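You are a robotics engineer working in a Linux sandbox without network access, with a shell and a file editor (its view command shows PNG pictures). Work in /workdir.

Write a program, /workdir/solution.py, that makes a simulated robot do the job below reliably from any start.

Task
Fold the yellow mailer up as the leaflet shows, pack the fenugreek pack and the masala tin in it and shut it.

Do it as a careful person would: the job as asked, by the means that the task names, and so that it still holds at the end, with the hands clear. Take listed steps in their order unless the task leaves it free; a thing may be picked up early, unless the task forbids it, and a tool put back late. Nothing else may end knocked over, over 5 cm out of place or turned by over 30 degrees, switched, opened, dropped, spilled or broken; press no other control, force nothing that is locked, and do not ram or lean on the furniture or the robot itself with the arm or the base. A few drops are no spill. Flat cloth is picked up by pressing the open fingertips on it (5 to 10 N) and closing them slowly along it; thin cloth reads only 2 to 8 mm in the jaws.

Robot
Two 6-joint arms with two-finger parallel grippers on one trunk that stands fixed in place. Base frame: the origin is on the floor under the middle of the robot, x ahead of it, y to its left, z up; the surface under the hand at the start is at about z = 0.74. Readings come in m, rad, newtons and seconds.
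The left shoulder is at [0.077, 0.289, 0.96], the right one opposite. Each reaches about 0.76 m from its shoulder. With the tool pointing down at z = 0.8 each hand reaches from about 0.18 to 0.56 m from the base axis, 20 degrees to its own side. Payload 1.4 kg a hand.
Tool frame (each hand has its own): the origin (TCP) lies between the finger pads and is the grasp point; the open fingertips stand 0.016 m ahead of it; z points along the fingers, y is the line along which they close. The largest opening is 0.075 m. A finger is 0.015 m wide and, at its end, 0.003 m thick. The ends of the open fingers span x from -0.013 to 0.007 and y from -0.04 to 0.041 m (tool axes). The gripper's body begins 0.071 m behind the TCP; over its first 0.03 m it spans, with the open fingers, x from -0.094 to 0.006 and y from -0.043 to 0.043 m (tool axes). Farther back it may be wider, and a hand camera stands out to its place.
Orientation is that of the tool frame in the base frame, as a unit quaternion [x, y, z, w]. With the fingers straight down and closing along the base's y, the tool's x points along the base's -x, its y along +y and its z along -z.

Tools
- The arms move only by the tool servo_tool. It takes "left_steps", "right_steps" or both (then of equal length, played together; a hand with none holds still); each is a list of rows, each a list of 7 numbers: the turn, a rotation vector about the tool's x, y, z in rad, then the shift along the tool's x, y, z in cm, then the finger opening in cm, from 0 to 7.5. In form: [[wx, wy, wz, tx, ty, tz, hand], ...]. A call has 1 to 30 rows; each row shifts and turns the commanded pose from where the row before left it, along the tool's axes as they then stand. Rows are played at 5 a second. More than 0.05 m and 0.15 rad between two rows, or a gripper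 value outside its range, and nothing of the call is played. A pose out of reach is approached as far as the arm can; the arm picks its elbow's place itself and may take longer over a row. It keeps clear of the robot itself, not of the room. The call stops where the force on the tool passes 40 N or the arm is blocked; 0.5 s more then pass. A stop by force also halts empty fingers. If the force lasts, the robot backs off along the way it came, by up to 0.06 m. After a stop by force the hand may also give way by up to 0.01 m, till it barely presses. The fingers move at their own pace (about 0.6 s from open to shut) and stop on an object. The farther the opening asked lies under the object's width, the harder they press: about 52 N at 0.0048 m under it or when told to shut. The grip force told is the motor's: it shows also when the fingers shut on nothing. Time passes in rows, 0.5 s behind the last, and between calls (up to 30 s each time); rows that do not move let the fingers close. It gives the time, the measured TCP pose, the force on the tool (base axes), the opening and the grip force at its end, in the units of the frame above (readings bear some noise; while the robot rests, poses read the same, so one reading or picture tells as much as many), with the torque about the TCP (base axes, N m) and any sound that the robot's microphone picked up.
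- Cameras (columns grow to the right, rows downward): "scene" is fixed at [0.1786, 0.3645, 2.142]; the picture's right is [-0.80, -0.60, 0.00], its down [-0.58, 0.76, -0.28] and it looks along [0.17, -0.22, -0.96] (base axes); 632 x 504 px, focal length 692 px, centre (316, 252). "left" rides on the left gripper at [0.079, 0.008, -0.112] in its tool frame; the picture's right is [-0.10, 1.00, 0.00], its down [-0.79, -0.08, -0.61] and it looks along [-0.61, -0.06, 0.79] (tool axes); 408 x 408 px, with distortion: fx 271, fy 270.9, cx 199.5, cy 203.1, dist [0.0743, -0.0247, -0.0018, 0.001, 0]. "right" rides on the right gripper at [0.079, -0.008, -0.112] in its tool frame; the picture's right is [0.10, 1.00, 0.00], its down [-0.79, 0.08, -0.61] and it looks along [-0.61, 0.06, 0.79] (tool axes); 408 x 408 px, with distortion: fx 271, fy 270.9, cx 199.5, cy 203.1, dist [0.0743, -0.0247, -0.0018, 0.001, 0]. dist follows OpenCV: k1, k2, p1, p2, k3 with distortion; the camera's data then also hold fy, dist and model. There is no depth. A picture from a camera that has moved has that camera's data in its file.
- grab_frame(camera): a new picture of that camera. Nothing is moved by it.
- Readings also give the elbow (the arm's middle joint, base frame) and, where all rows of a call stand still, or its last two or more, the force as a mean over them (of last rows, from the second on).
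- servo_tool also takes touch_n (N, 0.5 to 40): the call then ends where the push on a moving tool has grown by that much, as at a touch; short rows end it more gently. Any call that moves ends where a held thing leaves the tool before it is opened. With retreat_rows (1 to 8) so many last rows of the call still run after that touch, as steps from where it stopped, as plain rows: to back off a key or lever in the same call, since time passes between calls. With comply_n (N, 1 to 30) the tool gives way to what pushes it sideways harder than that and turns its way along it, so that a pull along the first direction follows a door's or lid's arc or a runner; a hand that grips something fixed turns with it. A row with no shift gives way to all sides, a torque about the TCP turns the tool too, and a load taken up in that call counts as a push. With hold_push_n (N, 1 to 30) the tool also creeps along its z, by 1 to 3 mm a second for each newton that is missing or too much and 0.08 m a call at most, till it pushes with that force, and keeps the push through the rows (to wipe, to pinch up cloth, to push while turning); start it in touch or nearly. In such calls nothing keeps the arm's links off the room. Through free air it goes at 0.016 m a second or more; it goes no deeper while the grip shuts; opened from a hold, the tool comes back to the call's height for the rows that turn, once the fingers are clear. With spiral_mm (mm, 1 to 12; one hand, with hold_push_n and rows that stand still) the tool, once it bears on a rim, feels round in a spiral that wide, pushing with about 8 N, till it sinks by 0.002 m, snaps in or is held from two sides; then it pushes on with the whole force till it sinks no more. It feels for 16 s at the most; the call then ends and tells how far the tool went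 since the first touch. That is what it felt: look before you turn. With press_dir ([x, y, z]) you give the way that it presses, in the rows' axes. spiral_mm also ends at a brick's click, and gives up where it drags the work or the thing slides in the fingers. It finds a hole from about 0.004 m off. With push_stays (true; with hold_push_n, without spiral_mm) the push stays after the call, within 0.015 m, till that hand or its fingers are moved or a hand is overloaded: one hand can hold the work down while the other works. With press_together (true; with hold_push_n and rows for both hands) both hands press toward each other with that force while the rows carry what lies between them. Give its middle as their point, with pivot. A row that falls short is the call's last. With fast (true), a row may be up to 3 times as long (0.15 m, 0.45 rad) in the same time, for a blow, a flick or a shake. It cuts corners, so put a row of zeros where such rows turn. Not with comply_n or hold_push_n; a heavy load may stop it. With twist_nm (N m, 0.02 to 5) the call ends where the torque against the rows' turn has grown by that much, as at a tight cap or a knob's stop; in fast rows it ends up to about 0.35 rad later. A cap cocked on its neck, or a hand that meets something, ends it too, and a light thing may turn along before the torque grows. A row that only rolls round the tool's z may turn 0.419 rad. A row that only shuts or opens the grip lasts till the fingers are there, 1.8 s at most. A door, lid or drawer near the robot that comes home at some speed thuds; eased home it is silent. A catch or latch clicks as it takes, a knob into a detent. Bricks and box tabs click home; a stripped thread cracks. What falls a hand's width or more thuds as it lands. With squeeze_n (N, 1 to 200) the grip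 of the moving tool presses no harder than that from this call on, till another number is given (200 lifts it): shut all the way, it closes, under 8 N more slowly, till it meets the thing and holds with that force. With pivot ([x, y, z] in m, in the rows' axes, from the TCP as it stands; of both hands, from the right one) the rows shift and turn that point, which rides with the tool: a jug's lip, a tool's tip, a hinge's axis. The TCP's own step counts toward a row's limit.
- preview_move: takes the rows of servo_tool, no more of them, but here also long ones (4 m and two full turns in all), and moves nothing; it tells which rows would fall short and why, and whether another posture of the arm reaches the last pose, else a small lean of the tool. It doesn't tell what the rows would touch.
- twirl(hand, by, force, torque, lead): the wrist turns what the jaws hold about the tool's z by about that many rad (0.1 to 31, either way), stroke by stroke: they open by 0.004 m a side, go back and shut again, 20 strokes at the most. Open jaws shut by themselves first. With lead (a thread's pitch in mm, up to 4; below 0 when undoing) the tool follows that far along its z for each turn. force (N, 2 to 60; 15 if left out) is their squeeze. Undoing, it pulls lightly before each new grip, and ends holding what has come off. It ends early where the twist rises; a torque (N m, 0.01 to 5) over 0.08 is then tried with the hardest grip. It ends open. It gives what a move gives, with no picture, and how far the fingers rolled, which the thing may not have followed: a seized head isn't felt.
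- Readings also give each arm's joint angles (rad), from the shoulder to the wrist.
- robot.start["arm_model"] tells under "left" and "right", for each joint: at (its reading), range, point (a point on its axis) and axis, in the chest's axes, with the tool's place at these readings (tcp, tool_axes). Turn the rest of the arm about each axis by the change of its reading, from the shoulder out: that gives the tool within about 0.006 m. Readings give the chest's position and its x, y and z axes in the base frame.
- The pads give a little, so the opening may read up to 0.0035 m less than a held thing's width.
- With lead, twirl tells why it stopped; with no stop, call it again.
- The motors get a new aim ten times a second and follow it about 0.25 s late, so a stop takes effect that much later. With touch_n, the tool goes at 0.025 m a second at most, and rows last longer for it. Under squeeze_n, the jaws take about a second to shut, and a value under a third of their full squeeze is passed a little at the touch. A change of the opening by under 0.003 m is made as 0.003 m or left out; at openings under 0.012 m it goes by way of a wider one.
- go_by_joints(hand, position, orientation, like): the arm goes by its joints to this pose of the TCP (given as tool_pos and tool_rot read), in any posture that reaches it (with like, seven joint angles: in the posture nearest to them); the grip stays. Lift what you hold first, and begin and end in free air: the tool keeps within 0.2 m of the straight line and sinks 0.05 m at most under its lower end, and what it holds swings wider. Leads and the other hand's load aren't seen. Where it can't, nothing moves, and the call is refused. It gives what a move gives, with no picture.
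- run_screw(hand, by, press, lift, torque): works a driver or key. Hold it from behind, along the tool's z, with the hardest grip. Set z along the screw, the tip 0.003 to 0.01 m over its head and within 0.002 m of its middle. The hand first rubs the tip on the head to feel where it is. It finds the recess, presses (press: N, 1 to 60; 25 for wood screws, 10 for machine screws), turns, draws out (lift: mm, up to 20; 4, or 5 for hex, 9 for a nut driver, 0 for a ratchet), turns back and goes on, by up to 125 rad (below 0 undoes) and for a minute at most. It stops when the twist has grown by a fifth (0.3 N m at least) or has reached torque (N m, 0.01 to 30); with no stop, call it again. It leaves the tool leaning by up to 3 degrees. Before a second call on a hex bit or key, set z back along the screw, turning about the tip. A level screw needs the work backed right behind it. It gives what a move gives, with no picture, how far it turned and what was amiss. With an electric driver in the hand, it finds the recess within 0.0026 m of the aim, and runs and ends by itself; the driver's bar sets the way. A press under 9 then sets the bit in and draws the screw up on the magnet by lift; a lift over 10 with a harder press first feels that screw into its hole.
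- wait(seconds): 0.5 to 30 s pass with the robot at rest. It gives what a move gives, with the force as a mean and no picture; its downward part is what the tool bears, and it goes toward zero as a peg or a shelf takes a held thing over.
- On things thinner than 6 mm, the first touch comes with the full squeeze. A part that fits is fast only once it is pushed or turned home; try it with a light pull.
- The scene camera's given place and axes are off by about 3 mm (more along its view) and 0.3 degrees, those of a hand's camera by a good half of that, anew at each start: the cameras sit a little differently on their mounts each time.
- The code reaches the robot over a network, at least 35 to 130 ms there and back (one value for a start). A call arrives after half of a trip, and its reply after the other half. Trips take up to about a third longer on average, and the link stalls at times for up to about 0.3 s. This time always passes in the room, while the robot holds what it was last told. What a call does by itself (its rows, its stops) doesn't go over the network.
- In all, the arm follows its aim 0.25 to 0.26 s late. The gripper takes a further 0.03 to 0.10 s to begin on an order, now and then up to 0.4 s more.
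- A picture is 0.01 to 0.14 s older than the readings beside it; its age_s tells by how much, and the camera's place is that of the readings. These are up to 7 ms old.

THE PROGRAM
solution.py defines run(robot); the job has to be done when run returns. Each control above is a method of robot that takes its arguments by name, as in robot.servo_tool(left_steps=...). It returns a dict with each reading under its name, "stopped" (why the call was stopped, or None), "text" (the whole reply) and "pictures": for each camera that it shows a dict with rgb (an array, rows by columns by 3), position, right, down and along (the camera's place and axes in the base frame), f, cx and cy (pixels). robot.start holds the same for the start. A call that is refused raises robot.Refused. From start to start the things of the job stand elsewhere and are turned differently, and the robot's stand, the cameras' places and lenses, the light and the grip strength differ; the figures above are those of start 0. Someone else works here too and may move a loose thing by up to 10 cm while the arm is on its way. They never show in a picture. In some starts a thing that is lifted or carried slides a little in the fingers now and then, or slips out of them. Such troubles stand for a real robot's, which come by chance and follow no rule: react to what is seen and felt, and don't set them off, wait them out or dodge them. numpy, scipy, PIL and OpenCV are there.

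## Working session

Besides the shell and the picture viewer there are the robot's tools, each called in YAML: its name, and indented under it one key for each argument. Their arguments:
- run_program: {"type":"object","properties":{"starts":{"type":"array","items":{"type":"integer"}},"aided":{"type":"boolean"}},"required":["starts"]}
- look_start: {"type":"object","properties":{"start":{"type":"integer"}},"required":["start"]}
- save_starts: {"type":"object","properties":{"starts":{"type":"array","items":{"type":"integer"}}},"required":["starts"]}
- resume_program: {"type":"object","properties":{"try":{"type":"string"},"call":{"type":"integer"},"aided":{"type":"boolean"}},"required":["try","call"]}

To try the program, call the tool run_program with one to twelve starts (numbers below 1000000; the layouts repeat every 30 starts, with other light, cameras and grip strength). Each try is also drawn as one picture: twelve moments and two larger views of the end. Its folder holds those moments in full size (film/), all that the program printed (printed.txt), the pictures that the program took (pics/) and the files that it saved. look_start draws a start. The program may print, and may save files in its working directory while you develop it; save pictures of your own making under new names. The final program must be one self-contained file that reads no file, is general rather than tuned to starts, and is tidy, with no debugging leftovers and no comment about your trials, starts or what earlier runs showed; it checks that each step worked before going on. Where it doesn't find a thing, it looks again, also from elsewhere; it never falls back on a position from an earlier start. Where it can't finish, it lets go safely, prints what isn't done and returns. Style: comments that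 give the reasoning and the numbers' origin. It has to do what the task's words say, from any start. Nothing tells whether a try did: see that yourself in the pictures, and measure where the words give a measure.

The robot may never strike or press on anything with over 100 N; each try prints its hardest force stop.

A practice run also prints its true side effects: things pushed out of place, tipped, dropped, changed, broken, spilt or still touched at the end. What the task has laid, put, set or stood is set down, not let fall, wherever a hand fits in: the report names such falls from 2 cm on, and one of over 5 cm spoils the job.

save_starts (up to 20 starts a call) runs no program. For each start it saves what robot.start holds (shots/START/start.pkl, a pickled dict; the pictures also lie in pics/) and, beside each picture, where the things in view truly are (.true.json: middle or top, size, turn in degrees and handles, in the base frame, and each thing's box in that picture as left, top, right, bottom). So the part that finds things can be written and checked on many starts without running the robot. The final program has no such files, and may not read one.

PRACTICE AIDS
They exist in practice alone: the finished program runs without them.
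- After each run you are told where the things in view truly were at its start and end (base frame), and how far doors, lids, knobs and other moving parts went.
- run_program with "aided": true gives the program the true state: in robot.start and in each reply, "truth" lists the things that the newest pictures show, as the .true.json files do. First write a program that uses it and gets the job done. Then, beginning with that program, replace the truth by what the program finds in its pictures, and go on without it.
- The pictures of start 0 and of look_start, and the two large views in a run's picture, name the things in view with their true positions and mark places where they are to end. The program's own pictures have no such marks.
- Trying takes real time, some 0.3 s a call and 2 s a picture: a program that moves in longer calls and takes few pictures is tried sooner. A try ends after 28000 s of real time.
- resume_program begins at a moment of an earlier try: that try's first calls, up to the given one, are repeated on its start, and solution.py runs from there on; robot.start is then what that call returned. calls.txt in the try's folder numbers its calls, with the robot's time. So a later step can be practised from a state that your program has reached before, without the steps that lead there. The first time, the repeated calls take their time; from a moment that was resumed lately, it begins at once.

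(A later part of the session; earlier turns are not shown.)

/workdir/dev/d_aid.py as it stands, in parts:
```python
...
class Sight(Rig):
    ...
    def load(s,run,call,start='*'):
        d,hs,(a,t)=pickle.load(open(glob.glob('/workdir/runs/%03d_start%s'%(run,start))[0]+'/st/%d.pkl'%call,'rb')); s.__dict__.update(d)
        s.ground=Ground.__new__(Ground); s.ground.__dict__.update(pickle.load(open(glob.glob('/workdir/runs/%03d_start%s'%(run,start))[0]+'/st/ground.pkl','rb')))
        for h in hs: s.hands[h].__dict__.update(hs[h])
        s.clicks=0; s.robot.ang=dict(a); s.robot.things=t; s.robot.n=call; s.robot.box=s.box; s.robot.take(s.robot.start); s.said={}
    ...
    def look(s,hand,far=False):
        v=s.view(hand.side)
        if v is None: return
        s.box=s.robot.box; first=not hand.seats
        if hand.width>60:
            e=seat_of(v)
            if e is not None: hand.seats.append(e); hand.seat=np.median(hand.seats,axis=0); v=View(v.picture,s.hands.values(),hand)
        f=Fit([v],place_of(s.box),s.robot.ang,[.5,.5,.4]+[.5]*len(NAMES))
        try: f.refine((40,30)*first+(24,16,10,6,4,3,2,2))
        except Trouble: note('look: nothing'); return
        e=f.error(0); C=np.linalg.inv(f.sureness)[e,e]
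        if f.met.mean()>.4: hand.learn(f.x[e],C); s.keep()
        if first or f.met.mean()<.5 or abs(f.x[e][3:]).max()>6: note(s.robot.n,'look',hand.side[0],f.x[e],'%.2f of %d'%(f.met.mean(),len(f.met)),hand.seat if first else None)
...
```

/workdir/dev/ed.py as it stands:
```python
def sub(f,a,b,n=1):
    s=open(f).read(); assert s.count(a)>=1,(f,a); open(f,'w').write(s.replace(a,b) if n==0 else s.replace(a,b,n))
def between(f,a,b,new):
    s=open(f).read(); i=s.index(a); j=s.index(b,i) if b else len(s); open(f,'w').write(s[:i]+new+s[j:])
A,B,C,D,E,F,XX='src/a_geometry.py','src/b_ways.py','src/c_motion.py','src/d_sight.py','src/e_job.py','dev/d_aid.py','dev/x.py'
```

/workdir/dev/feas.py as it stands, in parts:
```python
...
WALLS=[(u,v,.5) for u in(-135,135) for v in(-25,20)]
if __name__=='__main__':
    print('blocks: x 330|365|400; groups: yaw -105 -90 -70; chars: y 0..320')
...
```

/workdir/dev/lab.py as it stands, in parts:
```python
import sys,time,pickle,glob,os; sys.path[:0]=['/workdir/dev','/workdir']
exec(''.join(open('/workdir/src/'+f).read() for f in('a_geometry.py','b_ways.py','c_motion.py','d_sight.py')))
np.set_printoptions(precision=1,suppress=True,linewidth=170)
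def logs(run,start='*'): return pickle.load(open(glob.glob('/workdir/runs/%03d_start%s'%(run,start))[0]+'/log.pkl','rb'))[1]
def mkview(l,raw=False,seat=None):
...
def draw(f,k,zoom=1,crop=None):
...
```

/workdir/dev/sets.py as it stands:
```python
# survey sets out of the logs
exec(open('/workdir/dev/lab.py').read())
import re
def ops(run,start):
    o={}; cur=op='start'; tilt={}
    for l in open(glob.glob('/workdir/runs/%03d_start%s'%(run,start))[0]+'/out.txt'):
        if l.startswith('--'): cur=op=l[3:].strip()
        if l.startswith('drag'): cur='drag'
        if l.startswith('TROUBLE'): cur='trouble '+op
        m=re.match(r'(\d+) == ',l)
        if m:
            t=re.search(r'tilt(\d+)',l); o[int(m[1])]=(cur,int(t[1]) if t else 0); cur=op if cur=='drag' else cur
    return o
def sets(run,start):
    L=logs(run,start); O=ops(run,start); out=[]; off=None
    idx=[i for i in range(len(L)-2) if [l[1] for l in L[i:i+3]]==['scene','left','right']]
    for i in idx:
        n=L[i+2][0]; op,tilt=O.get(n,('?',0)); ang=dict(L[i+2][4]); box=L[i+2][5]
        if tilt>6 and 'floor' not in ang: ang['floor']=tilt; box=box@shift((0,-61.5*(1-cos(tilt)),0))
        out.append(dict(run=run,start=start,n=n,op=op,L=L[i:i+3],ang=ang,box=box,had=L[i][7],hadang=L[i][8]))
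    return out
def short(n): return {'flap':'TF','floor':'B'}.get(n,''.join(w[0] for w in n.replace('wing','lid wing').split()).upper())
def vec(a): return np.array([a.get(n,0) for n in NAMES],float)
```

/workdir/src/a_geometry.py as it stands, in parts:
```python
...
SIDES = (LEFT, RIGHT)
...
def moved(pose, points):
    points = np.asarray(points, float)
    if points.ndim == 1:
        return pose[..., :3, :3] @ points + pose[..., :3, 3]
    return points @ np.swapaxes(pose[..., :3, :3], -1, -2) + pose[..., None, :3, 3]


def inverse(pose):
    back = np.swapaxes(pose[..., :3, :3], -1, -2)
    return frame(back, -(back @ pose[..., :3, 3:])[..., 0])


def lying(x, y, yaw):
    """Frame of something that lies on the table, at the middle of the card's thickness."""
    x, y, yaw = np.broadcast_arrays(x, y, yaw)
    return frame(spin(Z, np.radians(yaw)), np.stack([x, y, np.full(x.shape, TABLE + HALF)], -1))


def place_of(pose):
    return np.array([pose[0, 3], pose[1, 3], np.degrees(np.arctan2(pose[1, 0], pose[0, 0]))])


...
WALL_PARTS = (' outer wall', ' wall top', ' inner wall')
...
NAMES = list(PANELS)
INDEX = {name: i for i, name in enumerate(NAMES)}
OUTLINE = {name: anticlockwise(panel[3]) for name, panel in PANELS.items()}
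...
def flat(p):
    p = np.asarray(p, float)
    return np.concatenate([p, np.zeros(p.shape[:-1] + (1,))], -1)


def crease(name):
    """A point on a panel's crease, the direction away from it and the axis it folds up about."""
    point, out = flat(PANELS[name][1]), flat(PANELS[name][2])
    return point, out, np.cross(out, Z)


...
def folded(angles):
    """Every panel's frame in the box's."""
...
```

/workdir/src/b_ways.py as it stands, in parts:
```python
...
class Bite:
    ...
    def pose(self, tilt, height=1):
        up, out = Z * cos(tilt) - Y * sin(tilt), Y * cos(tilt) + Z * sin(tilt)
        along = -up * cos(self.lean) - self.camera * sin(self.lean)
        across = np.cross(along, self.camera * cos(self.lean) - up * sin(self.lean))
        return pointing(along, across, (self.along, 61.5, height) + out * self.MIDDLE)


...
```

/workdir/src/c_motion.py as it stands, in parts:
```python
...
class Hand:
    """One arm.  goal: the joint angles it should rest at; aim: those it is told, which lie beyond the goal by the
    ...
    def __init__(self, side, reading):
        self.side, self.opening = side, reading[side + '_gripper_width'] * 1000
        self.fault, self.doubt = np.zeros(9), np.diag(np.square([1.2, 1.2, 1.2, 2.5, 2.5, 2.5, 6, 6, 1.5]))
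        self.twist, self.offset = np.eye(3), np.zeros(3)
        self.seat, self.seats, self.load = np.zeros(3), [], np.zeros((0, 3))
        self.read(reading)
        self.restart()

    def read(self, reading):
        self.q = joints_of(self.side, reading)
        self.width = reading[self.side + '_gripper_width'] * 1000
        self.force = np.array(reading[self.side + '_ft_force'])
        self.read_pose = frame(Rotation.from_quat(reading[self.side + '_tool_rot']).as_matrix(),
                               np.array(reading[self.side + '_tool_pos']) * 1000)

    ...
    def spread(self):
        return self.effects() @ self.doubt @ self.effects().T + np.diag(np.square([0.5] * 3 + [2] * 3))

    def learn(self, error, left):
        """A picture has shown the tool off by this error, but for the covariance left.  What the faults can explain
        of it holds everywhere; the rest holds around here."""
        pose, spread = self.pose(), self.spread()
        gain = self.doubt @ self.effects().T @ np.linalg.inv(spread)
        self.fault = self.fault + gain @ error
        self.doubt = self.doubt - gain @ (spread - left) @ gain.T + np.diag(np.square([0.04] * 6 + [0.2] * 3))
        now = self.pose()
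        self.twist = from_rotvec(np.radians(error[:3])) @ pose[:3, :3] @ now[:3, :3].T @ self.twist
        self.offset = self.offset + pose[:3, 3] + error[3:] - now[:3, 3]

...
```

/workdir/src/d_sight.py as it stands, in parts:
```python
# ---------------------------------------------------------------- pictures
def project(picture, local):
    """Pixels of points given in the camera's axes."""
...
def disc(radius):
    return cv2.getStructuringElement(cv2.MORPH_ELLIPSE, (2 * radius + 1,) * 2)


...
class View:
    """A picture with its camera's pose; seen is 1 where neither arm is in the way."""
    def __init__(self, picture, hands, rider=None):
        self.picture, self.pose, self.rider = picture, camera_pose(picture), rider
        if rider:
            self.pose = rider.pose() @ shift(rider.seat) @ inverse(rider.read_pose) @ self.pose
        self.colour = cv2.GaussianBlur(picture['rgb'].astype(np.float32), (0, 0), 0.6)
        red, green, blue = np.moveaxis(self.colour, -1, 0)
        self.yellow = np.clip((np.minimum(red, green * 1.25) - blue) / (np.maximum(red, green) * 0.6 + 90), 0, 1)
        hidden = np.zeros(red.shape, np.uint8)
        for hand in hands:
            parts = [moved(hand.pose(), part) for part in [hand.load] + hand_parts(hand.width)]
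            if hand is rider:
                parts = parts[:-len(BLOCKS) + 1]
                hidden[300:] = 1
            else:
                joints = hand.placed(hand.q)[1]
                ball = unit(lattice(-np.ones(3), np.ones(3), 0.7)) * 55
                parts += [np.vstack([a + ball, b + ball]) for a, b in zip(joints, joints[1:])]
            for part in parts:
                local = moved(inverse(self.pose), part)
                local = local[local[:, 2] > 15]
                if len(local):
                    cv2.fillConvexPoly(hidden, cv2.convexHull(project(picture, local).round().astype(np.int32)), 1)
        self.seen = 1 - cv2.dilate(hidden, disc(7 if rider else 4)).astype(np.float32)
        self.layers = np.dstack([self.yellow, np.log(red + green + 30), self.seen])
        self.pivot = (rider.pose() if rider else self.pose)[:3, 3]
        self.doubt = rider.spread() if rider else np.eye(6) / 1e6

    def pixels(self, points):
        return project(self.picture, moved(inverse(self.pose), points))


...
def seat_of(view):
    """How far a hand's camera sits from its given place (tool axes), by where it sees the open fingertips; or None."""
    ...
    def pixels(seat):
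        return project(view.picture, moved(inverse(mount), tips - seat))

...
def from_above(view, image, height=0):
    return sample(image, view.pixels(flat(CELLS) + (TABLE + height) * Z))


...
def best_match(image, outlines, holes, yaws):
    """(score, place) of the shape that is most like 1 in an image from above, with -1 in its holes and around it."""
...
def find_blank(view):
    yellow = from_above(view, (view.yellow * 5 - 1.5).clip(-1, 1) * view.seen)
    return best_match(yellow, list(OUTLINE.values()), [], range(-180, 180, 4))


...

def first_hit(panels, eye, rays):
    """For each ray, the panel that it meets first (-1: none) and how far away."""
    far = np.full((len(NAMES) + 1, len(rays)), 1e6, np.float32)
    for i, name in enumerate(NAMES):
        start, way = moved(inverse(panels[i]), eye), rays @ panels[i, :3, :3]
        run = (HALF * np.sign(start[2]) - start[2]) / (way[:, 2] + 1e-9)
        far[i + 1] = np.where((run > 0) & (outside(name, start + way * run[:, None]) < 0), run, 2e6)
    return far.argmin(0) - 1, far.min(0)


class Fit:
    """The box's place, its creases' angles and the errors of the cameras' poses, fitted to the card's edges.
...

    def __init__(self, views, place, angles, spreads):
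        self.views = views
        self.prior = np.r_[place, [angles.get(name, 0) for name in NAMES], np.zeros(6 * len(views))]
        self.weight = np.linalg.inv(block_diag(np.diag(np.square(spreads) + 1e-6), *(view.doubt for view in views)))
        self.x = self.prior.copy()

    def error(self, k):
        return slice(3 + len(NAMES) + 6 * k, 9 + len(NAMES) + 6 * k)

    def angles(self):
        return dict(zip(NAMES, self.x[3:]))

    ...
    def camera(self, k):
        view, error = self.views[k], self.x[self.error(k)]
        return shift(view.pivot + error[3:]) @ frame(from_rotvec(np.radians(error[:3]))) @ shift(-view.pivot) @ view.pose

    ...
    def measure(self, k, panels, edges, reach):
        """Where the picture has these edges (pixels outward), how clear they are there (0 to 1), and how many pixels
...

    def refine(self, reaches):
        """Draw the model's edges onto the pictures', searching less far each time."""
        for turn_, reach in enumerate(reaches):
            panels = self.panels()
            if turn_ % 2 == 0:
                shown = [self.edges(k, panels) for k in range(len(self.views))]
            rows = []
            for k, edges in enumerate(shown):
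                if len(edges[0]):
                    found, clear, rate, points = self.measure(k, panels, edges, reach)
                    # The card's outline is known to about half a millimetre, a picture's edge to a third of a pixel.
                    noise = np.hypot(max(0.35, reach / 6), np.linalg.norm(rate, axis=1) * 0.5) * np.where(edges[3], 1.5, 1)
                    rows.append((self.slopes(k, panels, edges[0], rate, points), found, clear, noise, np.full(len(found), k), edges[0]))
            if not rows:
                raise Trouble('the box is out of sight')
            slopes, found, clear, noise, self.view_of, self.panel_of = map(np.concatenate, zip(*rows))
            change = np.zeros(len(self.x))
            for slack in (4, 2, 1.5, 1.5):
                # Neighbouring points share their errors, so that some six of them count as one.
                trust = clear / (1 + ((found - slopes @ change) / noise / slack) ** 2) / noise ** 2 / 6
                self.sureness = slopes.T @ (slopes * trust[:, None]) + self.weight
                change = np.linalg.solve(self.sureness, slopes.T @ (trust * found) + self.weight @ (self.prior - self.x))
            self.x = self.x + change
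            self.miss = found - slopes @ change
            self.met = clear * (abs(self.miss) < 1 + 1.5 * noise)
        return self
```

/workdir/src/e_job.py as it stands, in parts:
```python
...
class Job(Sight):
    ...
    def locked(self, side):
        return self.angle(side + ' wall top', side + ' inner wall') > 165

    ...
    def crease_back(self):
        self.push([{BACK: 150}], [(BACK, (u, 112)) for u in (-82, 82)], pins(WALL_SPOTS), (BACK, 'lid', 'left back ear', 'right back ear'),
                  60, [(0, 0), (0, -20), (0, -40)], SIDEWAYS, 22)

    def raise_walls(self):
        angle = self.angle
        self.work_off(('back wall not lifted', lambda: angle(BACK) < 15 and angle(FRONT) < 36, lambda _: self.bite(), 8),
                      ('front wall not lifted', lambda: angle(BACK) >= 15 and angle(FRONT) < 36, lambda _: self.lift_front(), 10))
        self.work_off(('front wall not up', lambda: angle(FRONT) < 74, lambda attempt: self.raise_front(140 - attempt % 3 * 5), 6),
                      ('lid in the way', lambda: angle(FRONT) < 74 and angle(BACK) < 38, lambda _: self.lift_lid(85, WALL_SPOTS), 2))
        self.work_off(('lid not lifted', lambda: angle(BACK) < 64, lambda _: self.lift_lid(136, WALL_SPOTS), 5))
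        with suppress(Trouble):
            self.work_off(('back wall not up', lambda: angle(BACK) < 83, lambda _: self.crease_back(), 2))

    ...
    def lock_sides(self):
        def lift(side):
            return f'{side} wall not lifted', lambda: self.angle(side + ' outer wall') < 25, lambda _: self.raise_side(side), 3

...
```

```bash
cd /workdir; cp -r src /tmp/src_1120; cat > /tmp/e.py <<'E'
exec(open('dev/ed.py').read())
sub(D,"        self.layers = np.dstack(","        self.card = ((self.yellow - 0.33) * 8).clip(-1, 1) * self.seen\n        self.layers = np.dstack(")
sub(D,'''    yellow = from_above(view, (view.yellow * 5 - 1.5).clip(-1, 1) * view.seen)
    return best_match(yellow, list''','''    return best_match(from_above(view, view.card), list''')
sub(D,"def first_hit(",'''PANEL_CORNERS = np.array([flat(OUTLINE[name][np.minimum(range(8), len(OUTLINE[name]) - 1)]) for name in NAMES])


def first_hit(''')
sub(D,'''    def refine(self, reaches):''','''    def silhouette(self, k, panels):
        view = self.views[k]
        mask = np.zeros(view.card.shape, np.uint8)
        for corners in project(view.picture, moved(inverse(self.camera(k)) @ panels, PANEL_CORNERS)):
            cv2.fillConvexPoly(mask, np.round(corners.clip(-2000, 2000) * 16).astype(np.int32), 1, shift=4)
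        return mask

    def slide(self, far, turns):
        """Move the box to where its silhouette covers the most card in the first view; the nearer place wins a tie."""
        view, shape, best = self.views[0], folded(self.angles()), (-np.inf, None)
        middle, *nudged = view.pixels(lying(*self.x[:3])[:3, 3] + np.array([0 * X, X, Y]) + 30 * Z)
        rates = np.array(nudged) - middle
        pad = int(far * np.linalg.norm(rates, axis=1).max())
        card = np.pad(view.card, pad)
        ways = (np.stack(np.meshgrid(*[np.arange(-pad, pad + 1)] * 2), -1)) @ np.linalg.inv(rates)
        for by in turns:
            mask = self.silhouette(0, lying(*self.x[:3] + by * Z) @ shape)
            x, y, w, h = cv2.boundingRect(mask)
            if w and h:
                scores = cv2.matchTemplate(card[y:y + h + 2 * pad, x:x + w + 2 * pad], np.float32(mask[y:y + h, x:x + w]), cv2.TM_CCORR)
                scores -= 2 * np.linalg.norm(ways, axis=-1) + 4 * abs(by)
                best = max(best, (scores.max(), (*ways.reshape(-1, 2)[scores.argmax()], by)))
        if best[1]:
            self.x[:3] = self.prior[:3] = self.x[:3] + best[1]

    def support(self, k, panels):
        """Edge points that a view shows where they should be, less those that it does not."""
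        edges = self.edges(k, panels)
        if not len(edges[0]):
            return 0
        found, clear = self.measure(k, panels, edges, 3)[:2]
        return (2 * clear * np.exp(-0.5 * (found / 2) ** 2) - 0.8).sum()

    def scan(self, options, closely):
        """Take the best of some changes to the creases: by the card that the silhouettes cover, 20 pixels counting as
        much as an edge point, and if closely, among the likely ones by their edges too."""
        states = [self.angles()] + [{**self.angles(), **option} for option in options]
        shapes = [lying(*self.x[:3]) @ folded(state) for state in states]
        scores = np.array([sum(cv2.sumElems(view.card * self.silhouette(k, panels))[0] for k, view in enumerate(self.views))
                           for panels in shapes]) / 20
        scores[0] += 1
        likely = [i for i in np.argsort(-scores)[:16] if scores[i] > scores.max() - 40]
        if closely:
            scores[likely] += [sum(self.support(k, shapes[i]) for k in range(len(self.views))) for i in likely]
        creases = slice(3, 3 + len(NAMES))
        self.x[creases] = self.prior[creases] = list(states[max(likely, key=lambda i: scores[i])].values())

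    def mismatch(self, k):
        """The share of the silhouette in a view that shows no card, and the card right around it, as such a share."""
        card, mask = self.views[k].card, self.silhouette(k, self.panels())
        inside, around = cv2.erode(mask, disc(2)), cv2.dilate(mask, disc(12)) - cv2.dilate(mask, disc(2))
        return np.array([(card[inside > 0] < -0.5).sum(), (card[around > 0] > 0.5).sum()]) / (np.count_nonzero(card * inside) + 300)

    def trust(self, spreads):
        """How far (mm, degrees) the place and the angles may lie from their priors."""
        self.weight = np.linalg.inv(block_diag(np.diag(np.square(spreads) + 1e-6), *(view.doubt for view in self.views)))
        return self

    def refine(self, reaches):''')
sub(D,'''    def __init__(self, views, place, angles, spreads):''','''    def __init__(self, views, place, angles):''')
sub(D,'''        self.weight = np.linalg.inv(block_diag(np.diag(np.square(spreads) + 1e-6), *(view.doubt for view in views)))
        self.x = self.prior''','''        self.x = self.prior''')
sub(F,"f=Fit([v],place_of(s.box),s.robot.ang,[.5,.5,.4]+[.5]*len(NAMES))","f=Fit([v],place_of(s.box),s.robot.ang).trust([.5,.5,.4]+[.5]*len(NAMES))")
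open('src/d_watch.py','w').write('''

# ---------------------------------------------------------------- keeping track of the box
FRONT, BACK = 'front wall', 'back wall'
LONG = ('floor', BACK, 'lid')
ROLLED = [(90, 90, 90), (78, 80, 80), (66, 75, 70)] + [(outer, top, inner) for outer in (42, 52, 62) for top, inner in (
    (20, 3), (35, 5), (50, 5), (50, 25), (50, 45), (50, 62))]


class Watch(Rig):
    """Finds the box's place and the angles of its creases.  loose: the creases that were bent since the last survey."""

    def __init__(self, robot):
        super().__init__(robot)
        self.loose, self.clutter = set(), 0

    def angle(self, *names):
        return sum(self.angles.get(name, 0) for name in names)

    def locked(self, side):
        return self.angle(side + ' wall top', side + ' inner wall') > 165 and self.angle(side + ' outer wall') > 84

    def view(self, camera):
        picture, hand = self.robot.grab_frame(camera=camera)['pictures'][camera], self.hands.get(camera)
        view = View(picture, self.hands.values(), hand)
        if not hand:
            view.card *= 1 - self.clutter
        elif hand.width > 60 and (seat := seat_of(view)) is not None:
            hand.seats.append(seat)
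            hand.seat = np.median(hand.seats, axis=0)
            view = View(picture, self.hands.values(), hand)
        return view

    def options(self, name, angles):
        """The states to choose from for a crease."""
        now, loose = angles[name], name in self.loose
        if name == 'floor':
            lifted = np.arange(0, 58, 4) if BACK in self.loose else np.arange(-6, 7, 3) + angles[BACK]
            return [{'floor': tilt, BACK: angle} for angle in lifted for tilt in {0, angle * (8 < angle < 58)}] * bool(min(lifted) < 50)
        if name in LONG:
            wide = np.arange(-10, 101, 4) if loose else np.arange(-15, 16, 3) + now
            return [{name: angle} for angle in wide] * bool(angles['floor'] == 0 and (loose or angles[BACK] > 8))
        if name.endswith('outer wall') and loose:
            names = [name.split()[0] + part for part in WALL_PARTS]
            return [dict(zip(names, state)) for state in [(angle, 0, 0) for angle in range(0, 80, 7)] + ROLLED * (names[1] in self.loose)]
        if loose and not name.endswith(WALL_PARTS):
            return [{name: angle} for angle in range(-7, 106, 7)]
        return [{name: now + by} for by in (-14, -7, 7, 14)] * bool(name == FRONT and now > 15)

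    def spreads(self, angles, bent):
        """A crease that has never been bent lies flat to within a degree, and a locked wall holds its ears square."""
        fixed = [side + part for side in SIDES for part in (*WALL_PARTS, ' front ear', ' back ear')
                 if angles[side + ' wall top'] > 84 and angles[side + ' outer wall'] > 84]
        return [0.01 if name in fixed or (name == 'floor' and angles[name] == 0)
                else bent if abs(angles[name]) > 3 or (name == 'lid' and angles[BACK] > 50) else 1 for name in NAMES]

    def locate(self, views, far, turns):
        """Silhouettes give the rough place and state, edges set the hands' cameras right, and then all is done again."""
        fit = Fit(views, place_of(self.box), self.angles)
        fit.slide(far, turns)
        for closely in (False, True):
            for name in NAMES:
                if options := self.options(name, fit.angles()):
                    fit.scan(options, closely and name not in LONG)
            if not closely:
                fit.slide(25, range(-4, 5, 2))
            reaches = (8, 6, 4, 3, 2, 2) if closely else (40, 30) * (not all(hand.sighted for hand in self.hands.values())) + (20, 14, 10, 6, 4, 3)
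            fit.trust([6, 6, 2] + self.spreads(fit.angles(), 5 if closely else 3)).refine(reaches)
        return fit

    def survey(self):
        views = [self.view(camera) for camera in ('scene', *SIDES)]
        fit = self.locate(views, 120, range(-32, 33, 4))
        self.adopt(fit)
        return fit

    def adopt(self, fit):
        self.box, self.angles, self.loose = lying(*fit.x[:3]), fit.angles(), set()
        self.angles['floor'] = self.angles[BACK] * (self.angles['floor'] > 4)
        for k, view in enumerate(fit.views):
            met = fit.met[fit.view_of == k]
            if view.rider and len(met) > 30 and met.mean() > 0.45:
                view.rider.learn(fit.x[fit.error(k)], np.linalg.inv(fit.sureness)[fit.error(k), fit.error(k)])
''')
sub(C,"self.seat, self.seats, self.load = np.zeros(3), [], np.zeros((0, 3))","self.seat, self.seats, self.load, self.sighted = np.zeros(3), [], np.zeros((0, 3)), False")
sub(C,"        pose, spread = self.pose(), self.spread()\n","        pose, spread, self.sighted = self.pose(), self.spread(), True\n")
sub('dev/lab.py',"'d_sight.py')))","'d_sight.py','d_watch.py')))")
E
python3 /tmp/e.py; cat > dev/vtest.py <<'E'
# closed-loop survey test on logged pictures:  vtest.py run:start ...
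exec(open('/workdir/dev/sets.py').read())
def expect(op,a):
    w=op.replace('trouble ','').split(); s=w[0]; what=' '.join(w[:-1]); e={}
    if what=='back wall not lifted': e={BACK:26}
    elif what=='front wall not lifted': e={FRONT:65 if a['floor'] else a[FRONT],BACK:a[BACK]}
    elif what in('lid not lifted','lid in the way'): e={BACK:76,'floor':0}
    elif what=='front wall not up': e={FRONT:80}
    elif what=='back wall not up': e={BACK:85,'left back ear':-6,'right back ear':-6}
    elif 'ear' in what: e={' '.join(w[:3]):82}
    elif 'wall not lifted' in what: e={s+' outer wall':48}
    elif 'locked' in what: e={**{s+p:90 for p in WALL_PARTS}}
    elif 'wing' in what: e={s+' wing':88}
    elif 'flap' in what: e={'flap':52,'lid':2}
    elif 'shut' in what: e={'lid':90,'flap':89}
    return e
class Fake:
    Refused=Exception
    def grab_frame(s,camera): return [l[3] for l in s.L if l[1]==camera][0]
def play(run,start,only=None):
    S=sets(run,start); st=pickle.load(open(glob.glob('/workdir/runs/%03d_start%s'%(run,start))[0]+'/log.pkl','rb'))[0]; rb=Fake(); rb.start=st; g=Watch(rb); out=[]
    first=S[0]['op']=='start' and S[0]['n']<20
    if first:
        l=logs(run,start)[1]; H={h:Hand(h,l[2]) for h in SIDES}; v=View(l[3]['pictures']['scene'],H.values()); g.box=lying(*find_blank(v)[1])
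        f=Fit([v],place_of(g.box),{}); g.clutter=cv2.dilate(np.uint8(v.card>0)&(1-cv2.dilate(f.silhouette(0,f.panels()),disc(8))),disc(1))
    else: g.box=S[0]['had']; g.angles.update(S[0]['hadang']); g.angles={k:g.angles[k] for k in NAMES}
    prev=None; off=np.zeros(3)
    for d in S:
        rb.L=d['L']
        for h in g.hands.values(): h.read(d['L'][0][2]); h.twist,h.offset=np.eye(3),np.zeros(3)
        if d['op']=='drag': g.box=lying(*(place_of(d['had'])+off)); g.loose|={FRONT}
        e=expect(d['op'],g.angles); g.loose|=set(e)
        if 'trouble' not in d['op']: g.angles.update(e)
        t=time.process_time(); f=g.survey(); t=time.process_time()-t
        tr=vec(d['ang']); tr[0]*=tr[0]>6; err=vec(g.angles)-tr; dp=place_of(g.box)-place_of(d['box']); off=dp*(1,1,0) if d is S[0] else off
        out.append(dict(run=run,start=start,n=d['n'],op=d['op'],err=err,tr=tr,dp=dp-off,t=t,met=[f.met[f.view_of==k].mean() if (f.view_of==k).any() else 0 for k in range(3)],mis=[f.mismatch(k) for k in range(3)]))
        if only and d['n'] in only: out[-1]['ims']=[draw(f,k) for k in range(3)]
        hid=[INDEX[s+p] for s in SIDES if tr[INDEX[s+' wall top']]>70 and tr[INDEX[s+' outer wall']]>85 for p in(' wall top',' inner wall')]
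        if hid: err[hid]=np.repeat(err[hid].reshape(-1,2).sum(1),2)/2
        bad=abs(err)>6
        if bad.any() or abs(dp-off)[:2].max()>7 or abs(dp[2])>2.5:
            print(run,start,d['n'],d['op'],(dp-off).round(),*['%s %.0f/%.0f'%(short(NAMES[i]),tr[i]+err[i],tr[i]) for i in np.flatnonzero(bad)],(np.array(out[-1]['met'])*100).round().astype(int),(out[-1]['mis'][0]*100).round(),flush=True)
            if abs(err).max()>12: g.angles=dict(zip(NAMES,tr)); g.box=lying(*(place_of(d['box'])+off))
        if only and d['n']>=max(only): break
    return out
if __name__=='__main__':
    from multiprocessing import Pool
    jobs=[tuple(map(int,a.split(':'))) for a in sys.argv[1:]]
    with Pool(2) as p: R=sum(p.starmap(play,jobs,1),[])
    pickle.dump(R,open('/tmp/vtest.pkl','wb'))
    E_=np.array([r['err'] for r in R]); T=np.array([r['tr'] for r in R]); ok=abs(E_)<12
    print(len(R),'surveys %.1f s'%np.mean([r['t'] for r in R]),'bad',(abs(E_).max(1)>6).sum(),'pose sd',np.std([r['dp'] for r in R],0))
    print(*['%s %.1f±%.1f'%(short(n),E_[m,i].mean(),E_[m,i].std()) for i,n in enumerate(NAMES) if (m:=ok[:,i]&(abs(T[:,i])>10)).any()])
E
export OMP_NUM_THREADS=1 OPENBLAS_NUM_THREADS=1; time python3 dev/vtest.py 90:13 90:14 90:1 90:10
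```

```text
90 14 108 raise_front 120 [ 0.  0. -1.] B 32/23 FW 1/65 BW 32/24 [56 84 63] [12.  1.]
90 13 95 raise_front 100 [ 1. -0. -0.] B 46/26 FW 1/55 BW 46/33 [61 75 65] [7. 1.]
90 14 415 left wall not locked 0 [ 1.  1. -0.] LFE 82/90 LBE 81/90 [92 87 85] [0. 0.]
90 14 422 trouble right wall not locked 1 [ 1.  1. -0.] LFE 82/90 LBE 81/90 [92 85 82] [0. 0.]
90 13 402 trouble right wall not locked 0 [ 0. -0. -0.] RFE 83/90 RBE 80/90 [95 92 81] [0. 0.]
90 13 413 drag [0. 0. 0.] RFE 83/90 RBE 80/90 [95 91 79] [0. 0.]
90 13 456 left wall not locked 0 [ 0.  0. -0.] LBE 83/90 RFE 83/90 RBE 80/90 [97 92 80] [1. 0.]
90 1 58 raise_front 120 [ 1. -1.  0.] B 35/23 FW 0/64 BW 35/23 [62 68 88] [10.  1.]
90 13 468 drag [ 1. -0. -0.] LBE 83/90 RFE 83/90 RBE 80/90 [93 89 73] [0. 0.]
90 13 492 fenugreek pack not packed 0 [ 0.  0. -0.] LBE 83/90 RFE 83/90 RBE 80/90 [93 84 77] [16.  0.]
90 13 516 masala tin not packed 0 [ 0.  0. -0.] LBE 83/90 RFE 83/90 RBE 80/90 [93 84 75] [17.  0.]
90 13 532 right wing not folded 0 [ 1. -0. -0.] LBE 83/90 RFE 83/90 RBE 80/90 [89 87 79] [18.  0.]
90 13 548 right wing not folded 1 [ 0.  0. -0.] LBE 83/90 RFE 83/90 RBE 80/90 [93 88 79] [16.  0.]
90 13 560 drag [ 0.  1. -0.] LBE 83/90 RFE 83/90 RBE 80/90 [96 91 76] [15.  0.]
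90 13 576 left wing not folded 0 [0. 1. 0.] LBE 83/90 RFE 83/90 RBE 80/90 [95 89 67] [15.  0.]
90 13 594 flap not bent 0 [ 1.  1. -1.] LBE 83/90 RFE 83/90 RBE 80/90 [93 84 70] [24.  0.]
90 13 606 drag [0. 0. 0.] LBE 83/90 RFE 83/90 RBE 80/90 [92 79 73] [24.  0.]
90 10 41 raise_front 120 [ 2.  1. -0.] B 33/26 FW 1/69 [54 54 72] [11.  1.]
90 13 636 shut 0 [ 1.  1. -0.] LBE 83/90 RFE 83/90 RBE 80/90 [94 86 85] [0. 0.]
84 surveys 0.5 s bad 19 pose sd [0.5 0.6 0.3]
B 1.2±3.1 FW 0.1±1.3 BW 0.7±1.9 L -1.2±0.0 TF -1.1±0.5 LFE -0.8±3.1 LBE -3.2±3.0 LOW 0.2±0.6 LWT 0.3±0.0 LIW 0.3±0.0 LLW -0.8±1.7 RFE -1.9±4.3 RBE -4.1±5.3 ROW 0.2±0.5 RWT 0.3±0.0 RIW 0.3±0.0 RLW 0.6±2.1
real	0m23.335s
user	0m42.915s
sys	0m0.563s
```

```bash
cd /workdir; python3 - <<'E'
exec(open('dev/ed.py').read())
W='src/d_watch.py'
sub('dev/vtest.py',"    elif what=='front wall not up'","    elif what=='tip': e={'floor':a[BACK]}\n    elif what=='raise_front': e={FRONT:.66*float(w[-1])-10,'floor':0}\n    elif what=='lift_lid': e={BACK:.66*float(w[-1])-10,'floor':0}\n    elif what=='front wall not up'")
sub('dev/vtest.py',"e={FRONT:65 if a['floor'] else a[FRONT],BACK:a[BACK]}","e={FRONT:a[FRONT]}")
sub(W,"        for k, view in enumerate(fit.views):\n","""        for side in filter(self.locked, SIDES):
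            self.angles.update({side + part: 90 for part in (*WALL_PARTS, ' front ear', ' back ear')})
        for k, view in enumerate(fit.views):
""")
open('dev/ed.py','a').write("W='src/d_watch.py'\n")
E
export OMP_NUM_THREADS=1 OPENBLAS_NUM_THREADS=1; time python3 dev/vtest.py 90:13 90:14 90:1 90:10 90:19 83:{1,12,14,17,2,3,4,6,7,9} 76:{0,10,13,21,5,8} 86:3 81:0 88:0 89:0 84:12 | sort -k1,1n -k2,2n -k3,3n
```

```text
B 0.5±2.2 FW -0.4±1.3 BW 0.3±1.0 L -0.5±1.7 TF -0.5±1.8 LFE 0.6±1.2 LBE 0.1±1.7 LOW -0.4±1.4 LWT 1.7±3.4 LIW -0.6±2.8 LLW -0.0±1.9 RFE 1.0±1.6 RBE 0.1±1.9 ROW -0.1±1.6 RWT 1.6±2.9 RIW -0.8±2.8 RLW -1.5±2.8
76 0 222 back wall not up 0 [-0.  0.  0.] RLW 3/9 [95 96 89] [0. 0.]
76 0 397 right wall not locked 0 [-1. -0.  0.] RWT 53/20 RIW 32/61 [94 83 86] [1. 0.]
76 0 431 left wall not locked 0 [-43. -21.  33.] FW 108/83 BW 65/82 LFE 90/83 LBE 90/82 LOW 90/51 LWT 90/39 LIW 90/64 RFE 90/80 RBE 90/83 ROW 52/44 RLW 54/-1 [14 14 15] [22.  6.]
76 10 245 back wall not up 0 [ 0.  1. -0.] RLW 1/12 [91 77 86] [0. 0.]
76 10 431 right wall not locked 0 [-1. -1. -0.] RWT 54/35 RIW 35/54 [84 74 75] [0. 0.]
76 13 94 lid not lifted 0 [ 0. -0.  0.] RLW -0/18 [96 75 90] [0. 0.]
81 0 426 start [-23.  89.   0.] RFE 80/90 RBE 81/90 ROW 46/90 RWT -8/79 RIW 13/100 RLW -1/7 [36 22 18] [4. 0.]
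81 0 482 start [-15. -87.   0.] LBE 81/90 LOW 43/90 LWT 3/91 LIW 0/88 [28 20 13] [22.  3.]
83 1 365 trouble right wall not locked 0 [-1.  2. -0.] RWT 52/43 [93 82 92] [0. 0.]
83 1 439 right wall not locked 1 [-1.  1.  0.] ROW 50/19 RWT -0/43 RIW -0/59 [85 73 82] [2. 1.]
83 1 487 left wall not locked 1 [0. 0. 0.] LOW 22/14 LWT 51/33 LIW 52/70 [87 79 91] [1. 0.]
83 2 410 trouble right wall not locked 0 [36.  3. 22.] FW 43/84 L 14/0 RFE 75/82 RBE 82/89 ROW 78/52 RWT 0/35 RIW 0/71 [35 16 16] [8. 3.]
83 2 457 left wall not locked 0 [ 1. -2.  1.] LWT 51/43 [89 81 89] [0. 0.]
83 2 469 drag [ 1. -2. -0.] LWT 52/43 [95 83 90] [1. 0.]
83 2 505 right wall not locked 1 [-0. -1.  0.] LWT 55/43 LIW 56/65 RWT 63/35 RIW 42/71 [89 83 87] [1. 0.]
83 2 553 left wall not locked 1 [-1. -3.  0.] LWT 55/70 LIW 60/108 [85 79 81] [2. 0.]
83 3 295 right wall not locked 0 [-0. -1.  0.] RWT 57/39 RIW 52/70 [88 93 84] [0. 0.]
83 3 331 trouble right wall not locked 1 [ 0. -1. -0.] RWT 46/39 [94 93 85] [0. 0.]
83 3 367 left wall not locked 0 [-0. -2.  0.] LWT 50/32 LIW 48/65 [92 85 79] [2. 0.]
83 3 403 left wall not locked 1 [-0. -1. -0.] LOW 31/16 LWT 50/36 LIW 45/69 [90 88 78] [1. 0.]
83 4 55 lid not lifted 0 [-1. -0.  0.] LLW 2/10 [87 77 73] [0. 0.]
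83 4 404 right wall not locked 0 [-1. -0.  0.] RWT 50/39 RIW 62/70 [92 73 81] [1. 0.]
83 4 429 trouble right wall not locked 1 [ 0. -0.  1.] RWT 46/39 [91 61 88] [1. 0.]
83 4 477 left wall not locked 0 [-1.  0.  0.] LWT 47/40 [91 58 85] [1. 0.]
83 4 514 left wall not locked 1 [-1.  0.  0.] LWT 40/33 LIW 52/58 [92 59 76] [1. 0.]
83 6 89 front wall not lifted 0 [-0.  0. -0.] B 37/27 [82 82 76] [0. 0.]
83 6 320 right wall not lifted 0 [-0.  0. -1.] RWT -1/10 [95 87 89] [0. 0.]
83 6 340 left wall not lifted 0 [-2. -0.  0.] RWT -0/10 [95 86 87] [0. 0.]
83 6 352 drag [-1.  0. -0.] RWT 2/10 [94 90 92] [0. 0.]
83 6 388 right wall not locked 0 [ 0. -0.  0.] ROW 50/56 RWT 54/43 RIW 58/67 [89 87 85] [0. 0.]
83 6 406 trouble right wall not locked 1 [-0. -0.  0.] RWT 56/42 RIW 56/67 [90 88 86] [0. 0.]
83 6 417 drag [ 0. -0.  0.] RWT 49/42 [93 89 82] [0. 0.]
83 6 428 trouble left wall not locked 0 [-1. -1. -0.] RWT 50/41 RIW 58/66 [94 86 88] [0. 0.]
83 6 464 left wall not locked 1 [ 0.  1. -0.] RWT 55/42 RIW 58/67 [80 84 81] [1. 0.]
83 7 42 lid not lifted 0 [ 0. -1. -0.] B 26/17 [75 76 78] [3. 0.]
83 7 360 right wall not locked 0 [-0.  1. -0.] RWT 54/42 RIW 60/70 [88 82 79] [0. 0.]
83 7 396 right wall not locked 1 [-0.  0. -0.] ROW 46/13 RWT 48/41 RIW -0/68 [91 73 73] [0. 0.]
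83 7 443 trouble left wall not locked 0 [ 0.  0. -0.] LWT 52/40 LIW 57/68 [87 73 79] [0. 0.]
83 7 454 drag [ 0.  1. -0.] LWT 50/40 LIW 61/68 [89 74 80] [0. 0.]
83 7 485 trouble left wall not locked 1 [ 0. -0.  0.] LWT 50/40 LIW 62/68 [88 75 81] [0. 0.]
83 9 60 front wall not lifted 0 [-1.  1.  0.] B 43/26 [73 77 76] [0. 0.]
83 12 385 right wall not locked 0 [ 0. -0.  0.] RWT 51/31 RIW 47/66 [94 71 85] [0. 0.]
83 12 422 right wall not locked 1 [-1. -0.  0.] RWT 51/27 RIW 33/56 [90 78 84] [0. 0.]
83 12 469 left wall not locked 0 [1. 1. 0.] LWT 59/40 LIW 52/70 [96 71 84] [0. 0.]
83 12 480 drag [ 1. -0.  0.] LWT 47/40 [96 77 83] [0. 0.]
83 12 511 trouble left wall not locked 1 [ 0. -0.  1.] LWT 47/39 [96 73 84] [0. 0.]
83 14 43 lid not lifted 0 [1. 1. 0.] RLW -1/12 [85 72 73] [0. 0.]
83 17 374 right wall not lifted 0 [-0. -1. -0.] ROW 9/2 RWT 1/24 [97 88 90] [0. 0.]
83 17 394 right wall not lifted 1 [-0. -1.  0.] ROW 10/2 RWT 2/28 [98 84 88] [0. 0.]
83 17 417 right wall not lifted 2 [ 0. -1.  0.] ROW 12/2 RWT 1/28 [98 84 88] [0. 0.]
84 12 441 trouble right wall not locked 1 [-0. -1.  1.] ROW 50/57 RWT 48/15 RIW 31/63 [96 78 82] [0. 0.]
86 3 133 start [ 0.  0. 35.] FW 111/83 BW 41/68 [13 11 15] [19.  5.]
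86 3 145 drag [93. 30.  0.] [95 92 93] [0. 0.]
86 3 174 start [93. 30. -0.] LBE -1/-13 RBE -2/-13 [90 86 80] [0. 0.]
86 3 189 left front ear not in 0 [93. 30. -0.] [94 83 91] [0. 0.]
86 3 201 drag [93. 30. -0.] [87 88 90] [0. 0.]
86 3 217 left back ear not in 0 [93. 30. -0.] [94 91 85] [0. 0.]
86 3 228 drag [93. 30. -1.] [96 91 88] [0. 0.]
86 3 243 right front ear not in 0 [93. 30. -1.] [97 90 89] [0. 0.]
86 3 255 drag [92. 29.  0.] [97 91 89] [0. 0.]
86 3 270 right back ear not in 0 [93. 30.  0.] [96 93 87] [0. 0.]
86 3 291 trouble right wall not lifted 0 [93. 30.  0.] [95 91 89] [0. 0.]
86 3 311 left wall not lifted 0 [93. 29. -0.] [93 91 87] [0. 0.]
86 3 332 right wall not lifted 1 [93. 29.  0.] [92 90 89] [0. 0.]
86 3 375 right wall not locked 0 [93. 31. -0.] LOW 52/22 [81 84 76] [0. 0.]
86 3 387 drag [93. 30. -0.] [97 91 92] [0. 0.]
86 3 433 left wall not locked 0 [93. 30. -0.] [95 87 87] [0. 0.]
88 0 673 flap not bent 0 [0. 0. 0.] L -5/1 [87 84 92] [22.  0.]
88 0 716 shut 0 [-1.  1. -0.] RLW 81/88 [79 88 97] [0. 0.]
89 0 673 flap not bent 0 [0. 0. 0.] L -5/3 [83 81 91] [23.  0.]
89 0 730 shut 0 [4. 0. 0.] FW 101/89 RLW 83/89 [92 95 95] [0. 0.]
90 13 95 raise_front 100 [ 1. -0. -0.] B 46/26 FW 39/55 BW 46/33 [71 64 62] [0. 6.]
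90 13 576 left wing not folded 0 [0. 0. 0.] L -7/-1 [96 90 68] [15.  0.]
480 surveys 0.5 s bad 60 pose sd [16.4  7.8  2.4]
real	2m13.334s
user	4m20.888s
sys	0m1.381s
```

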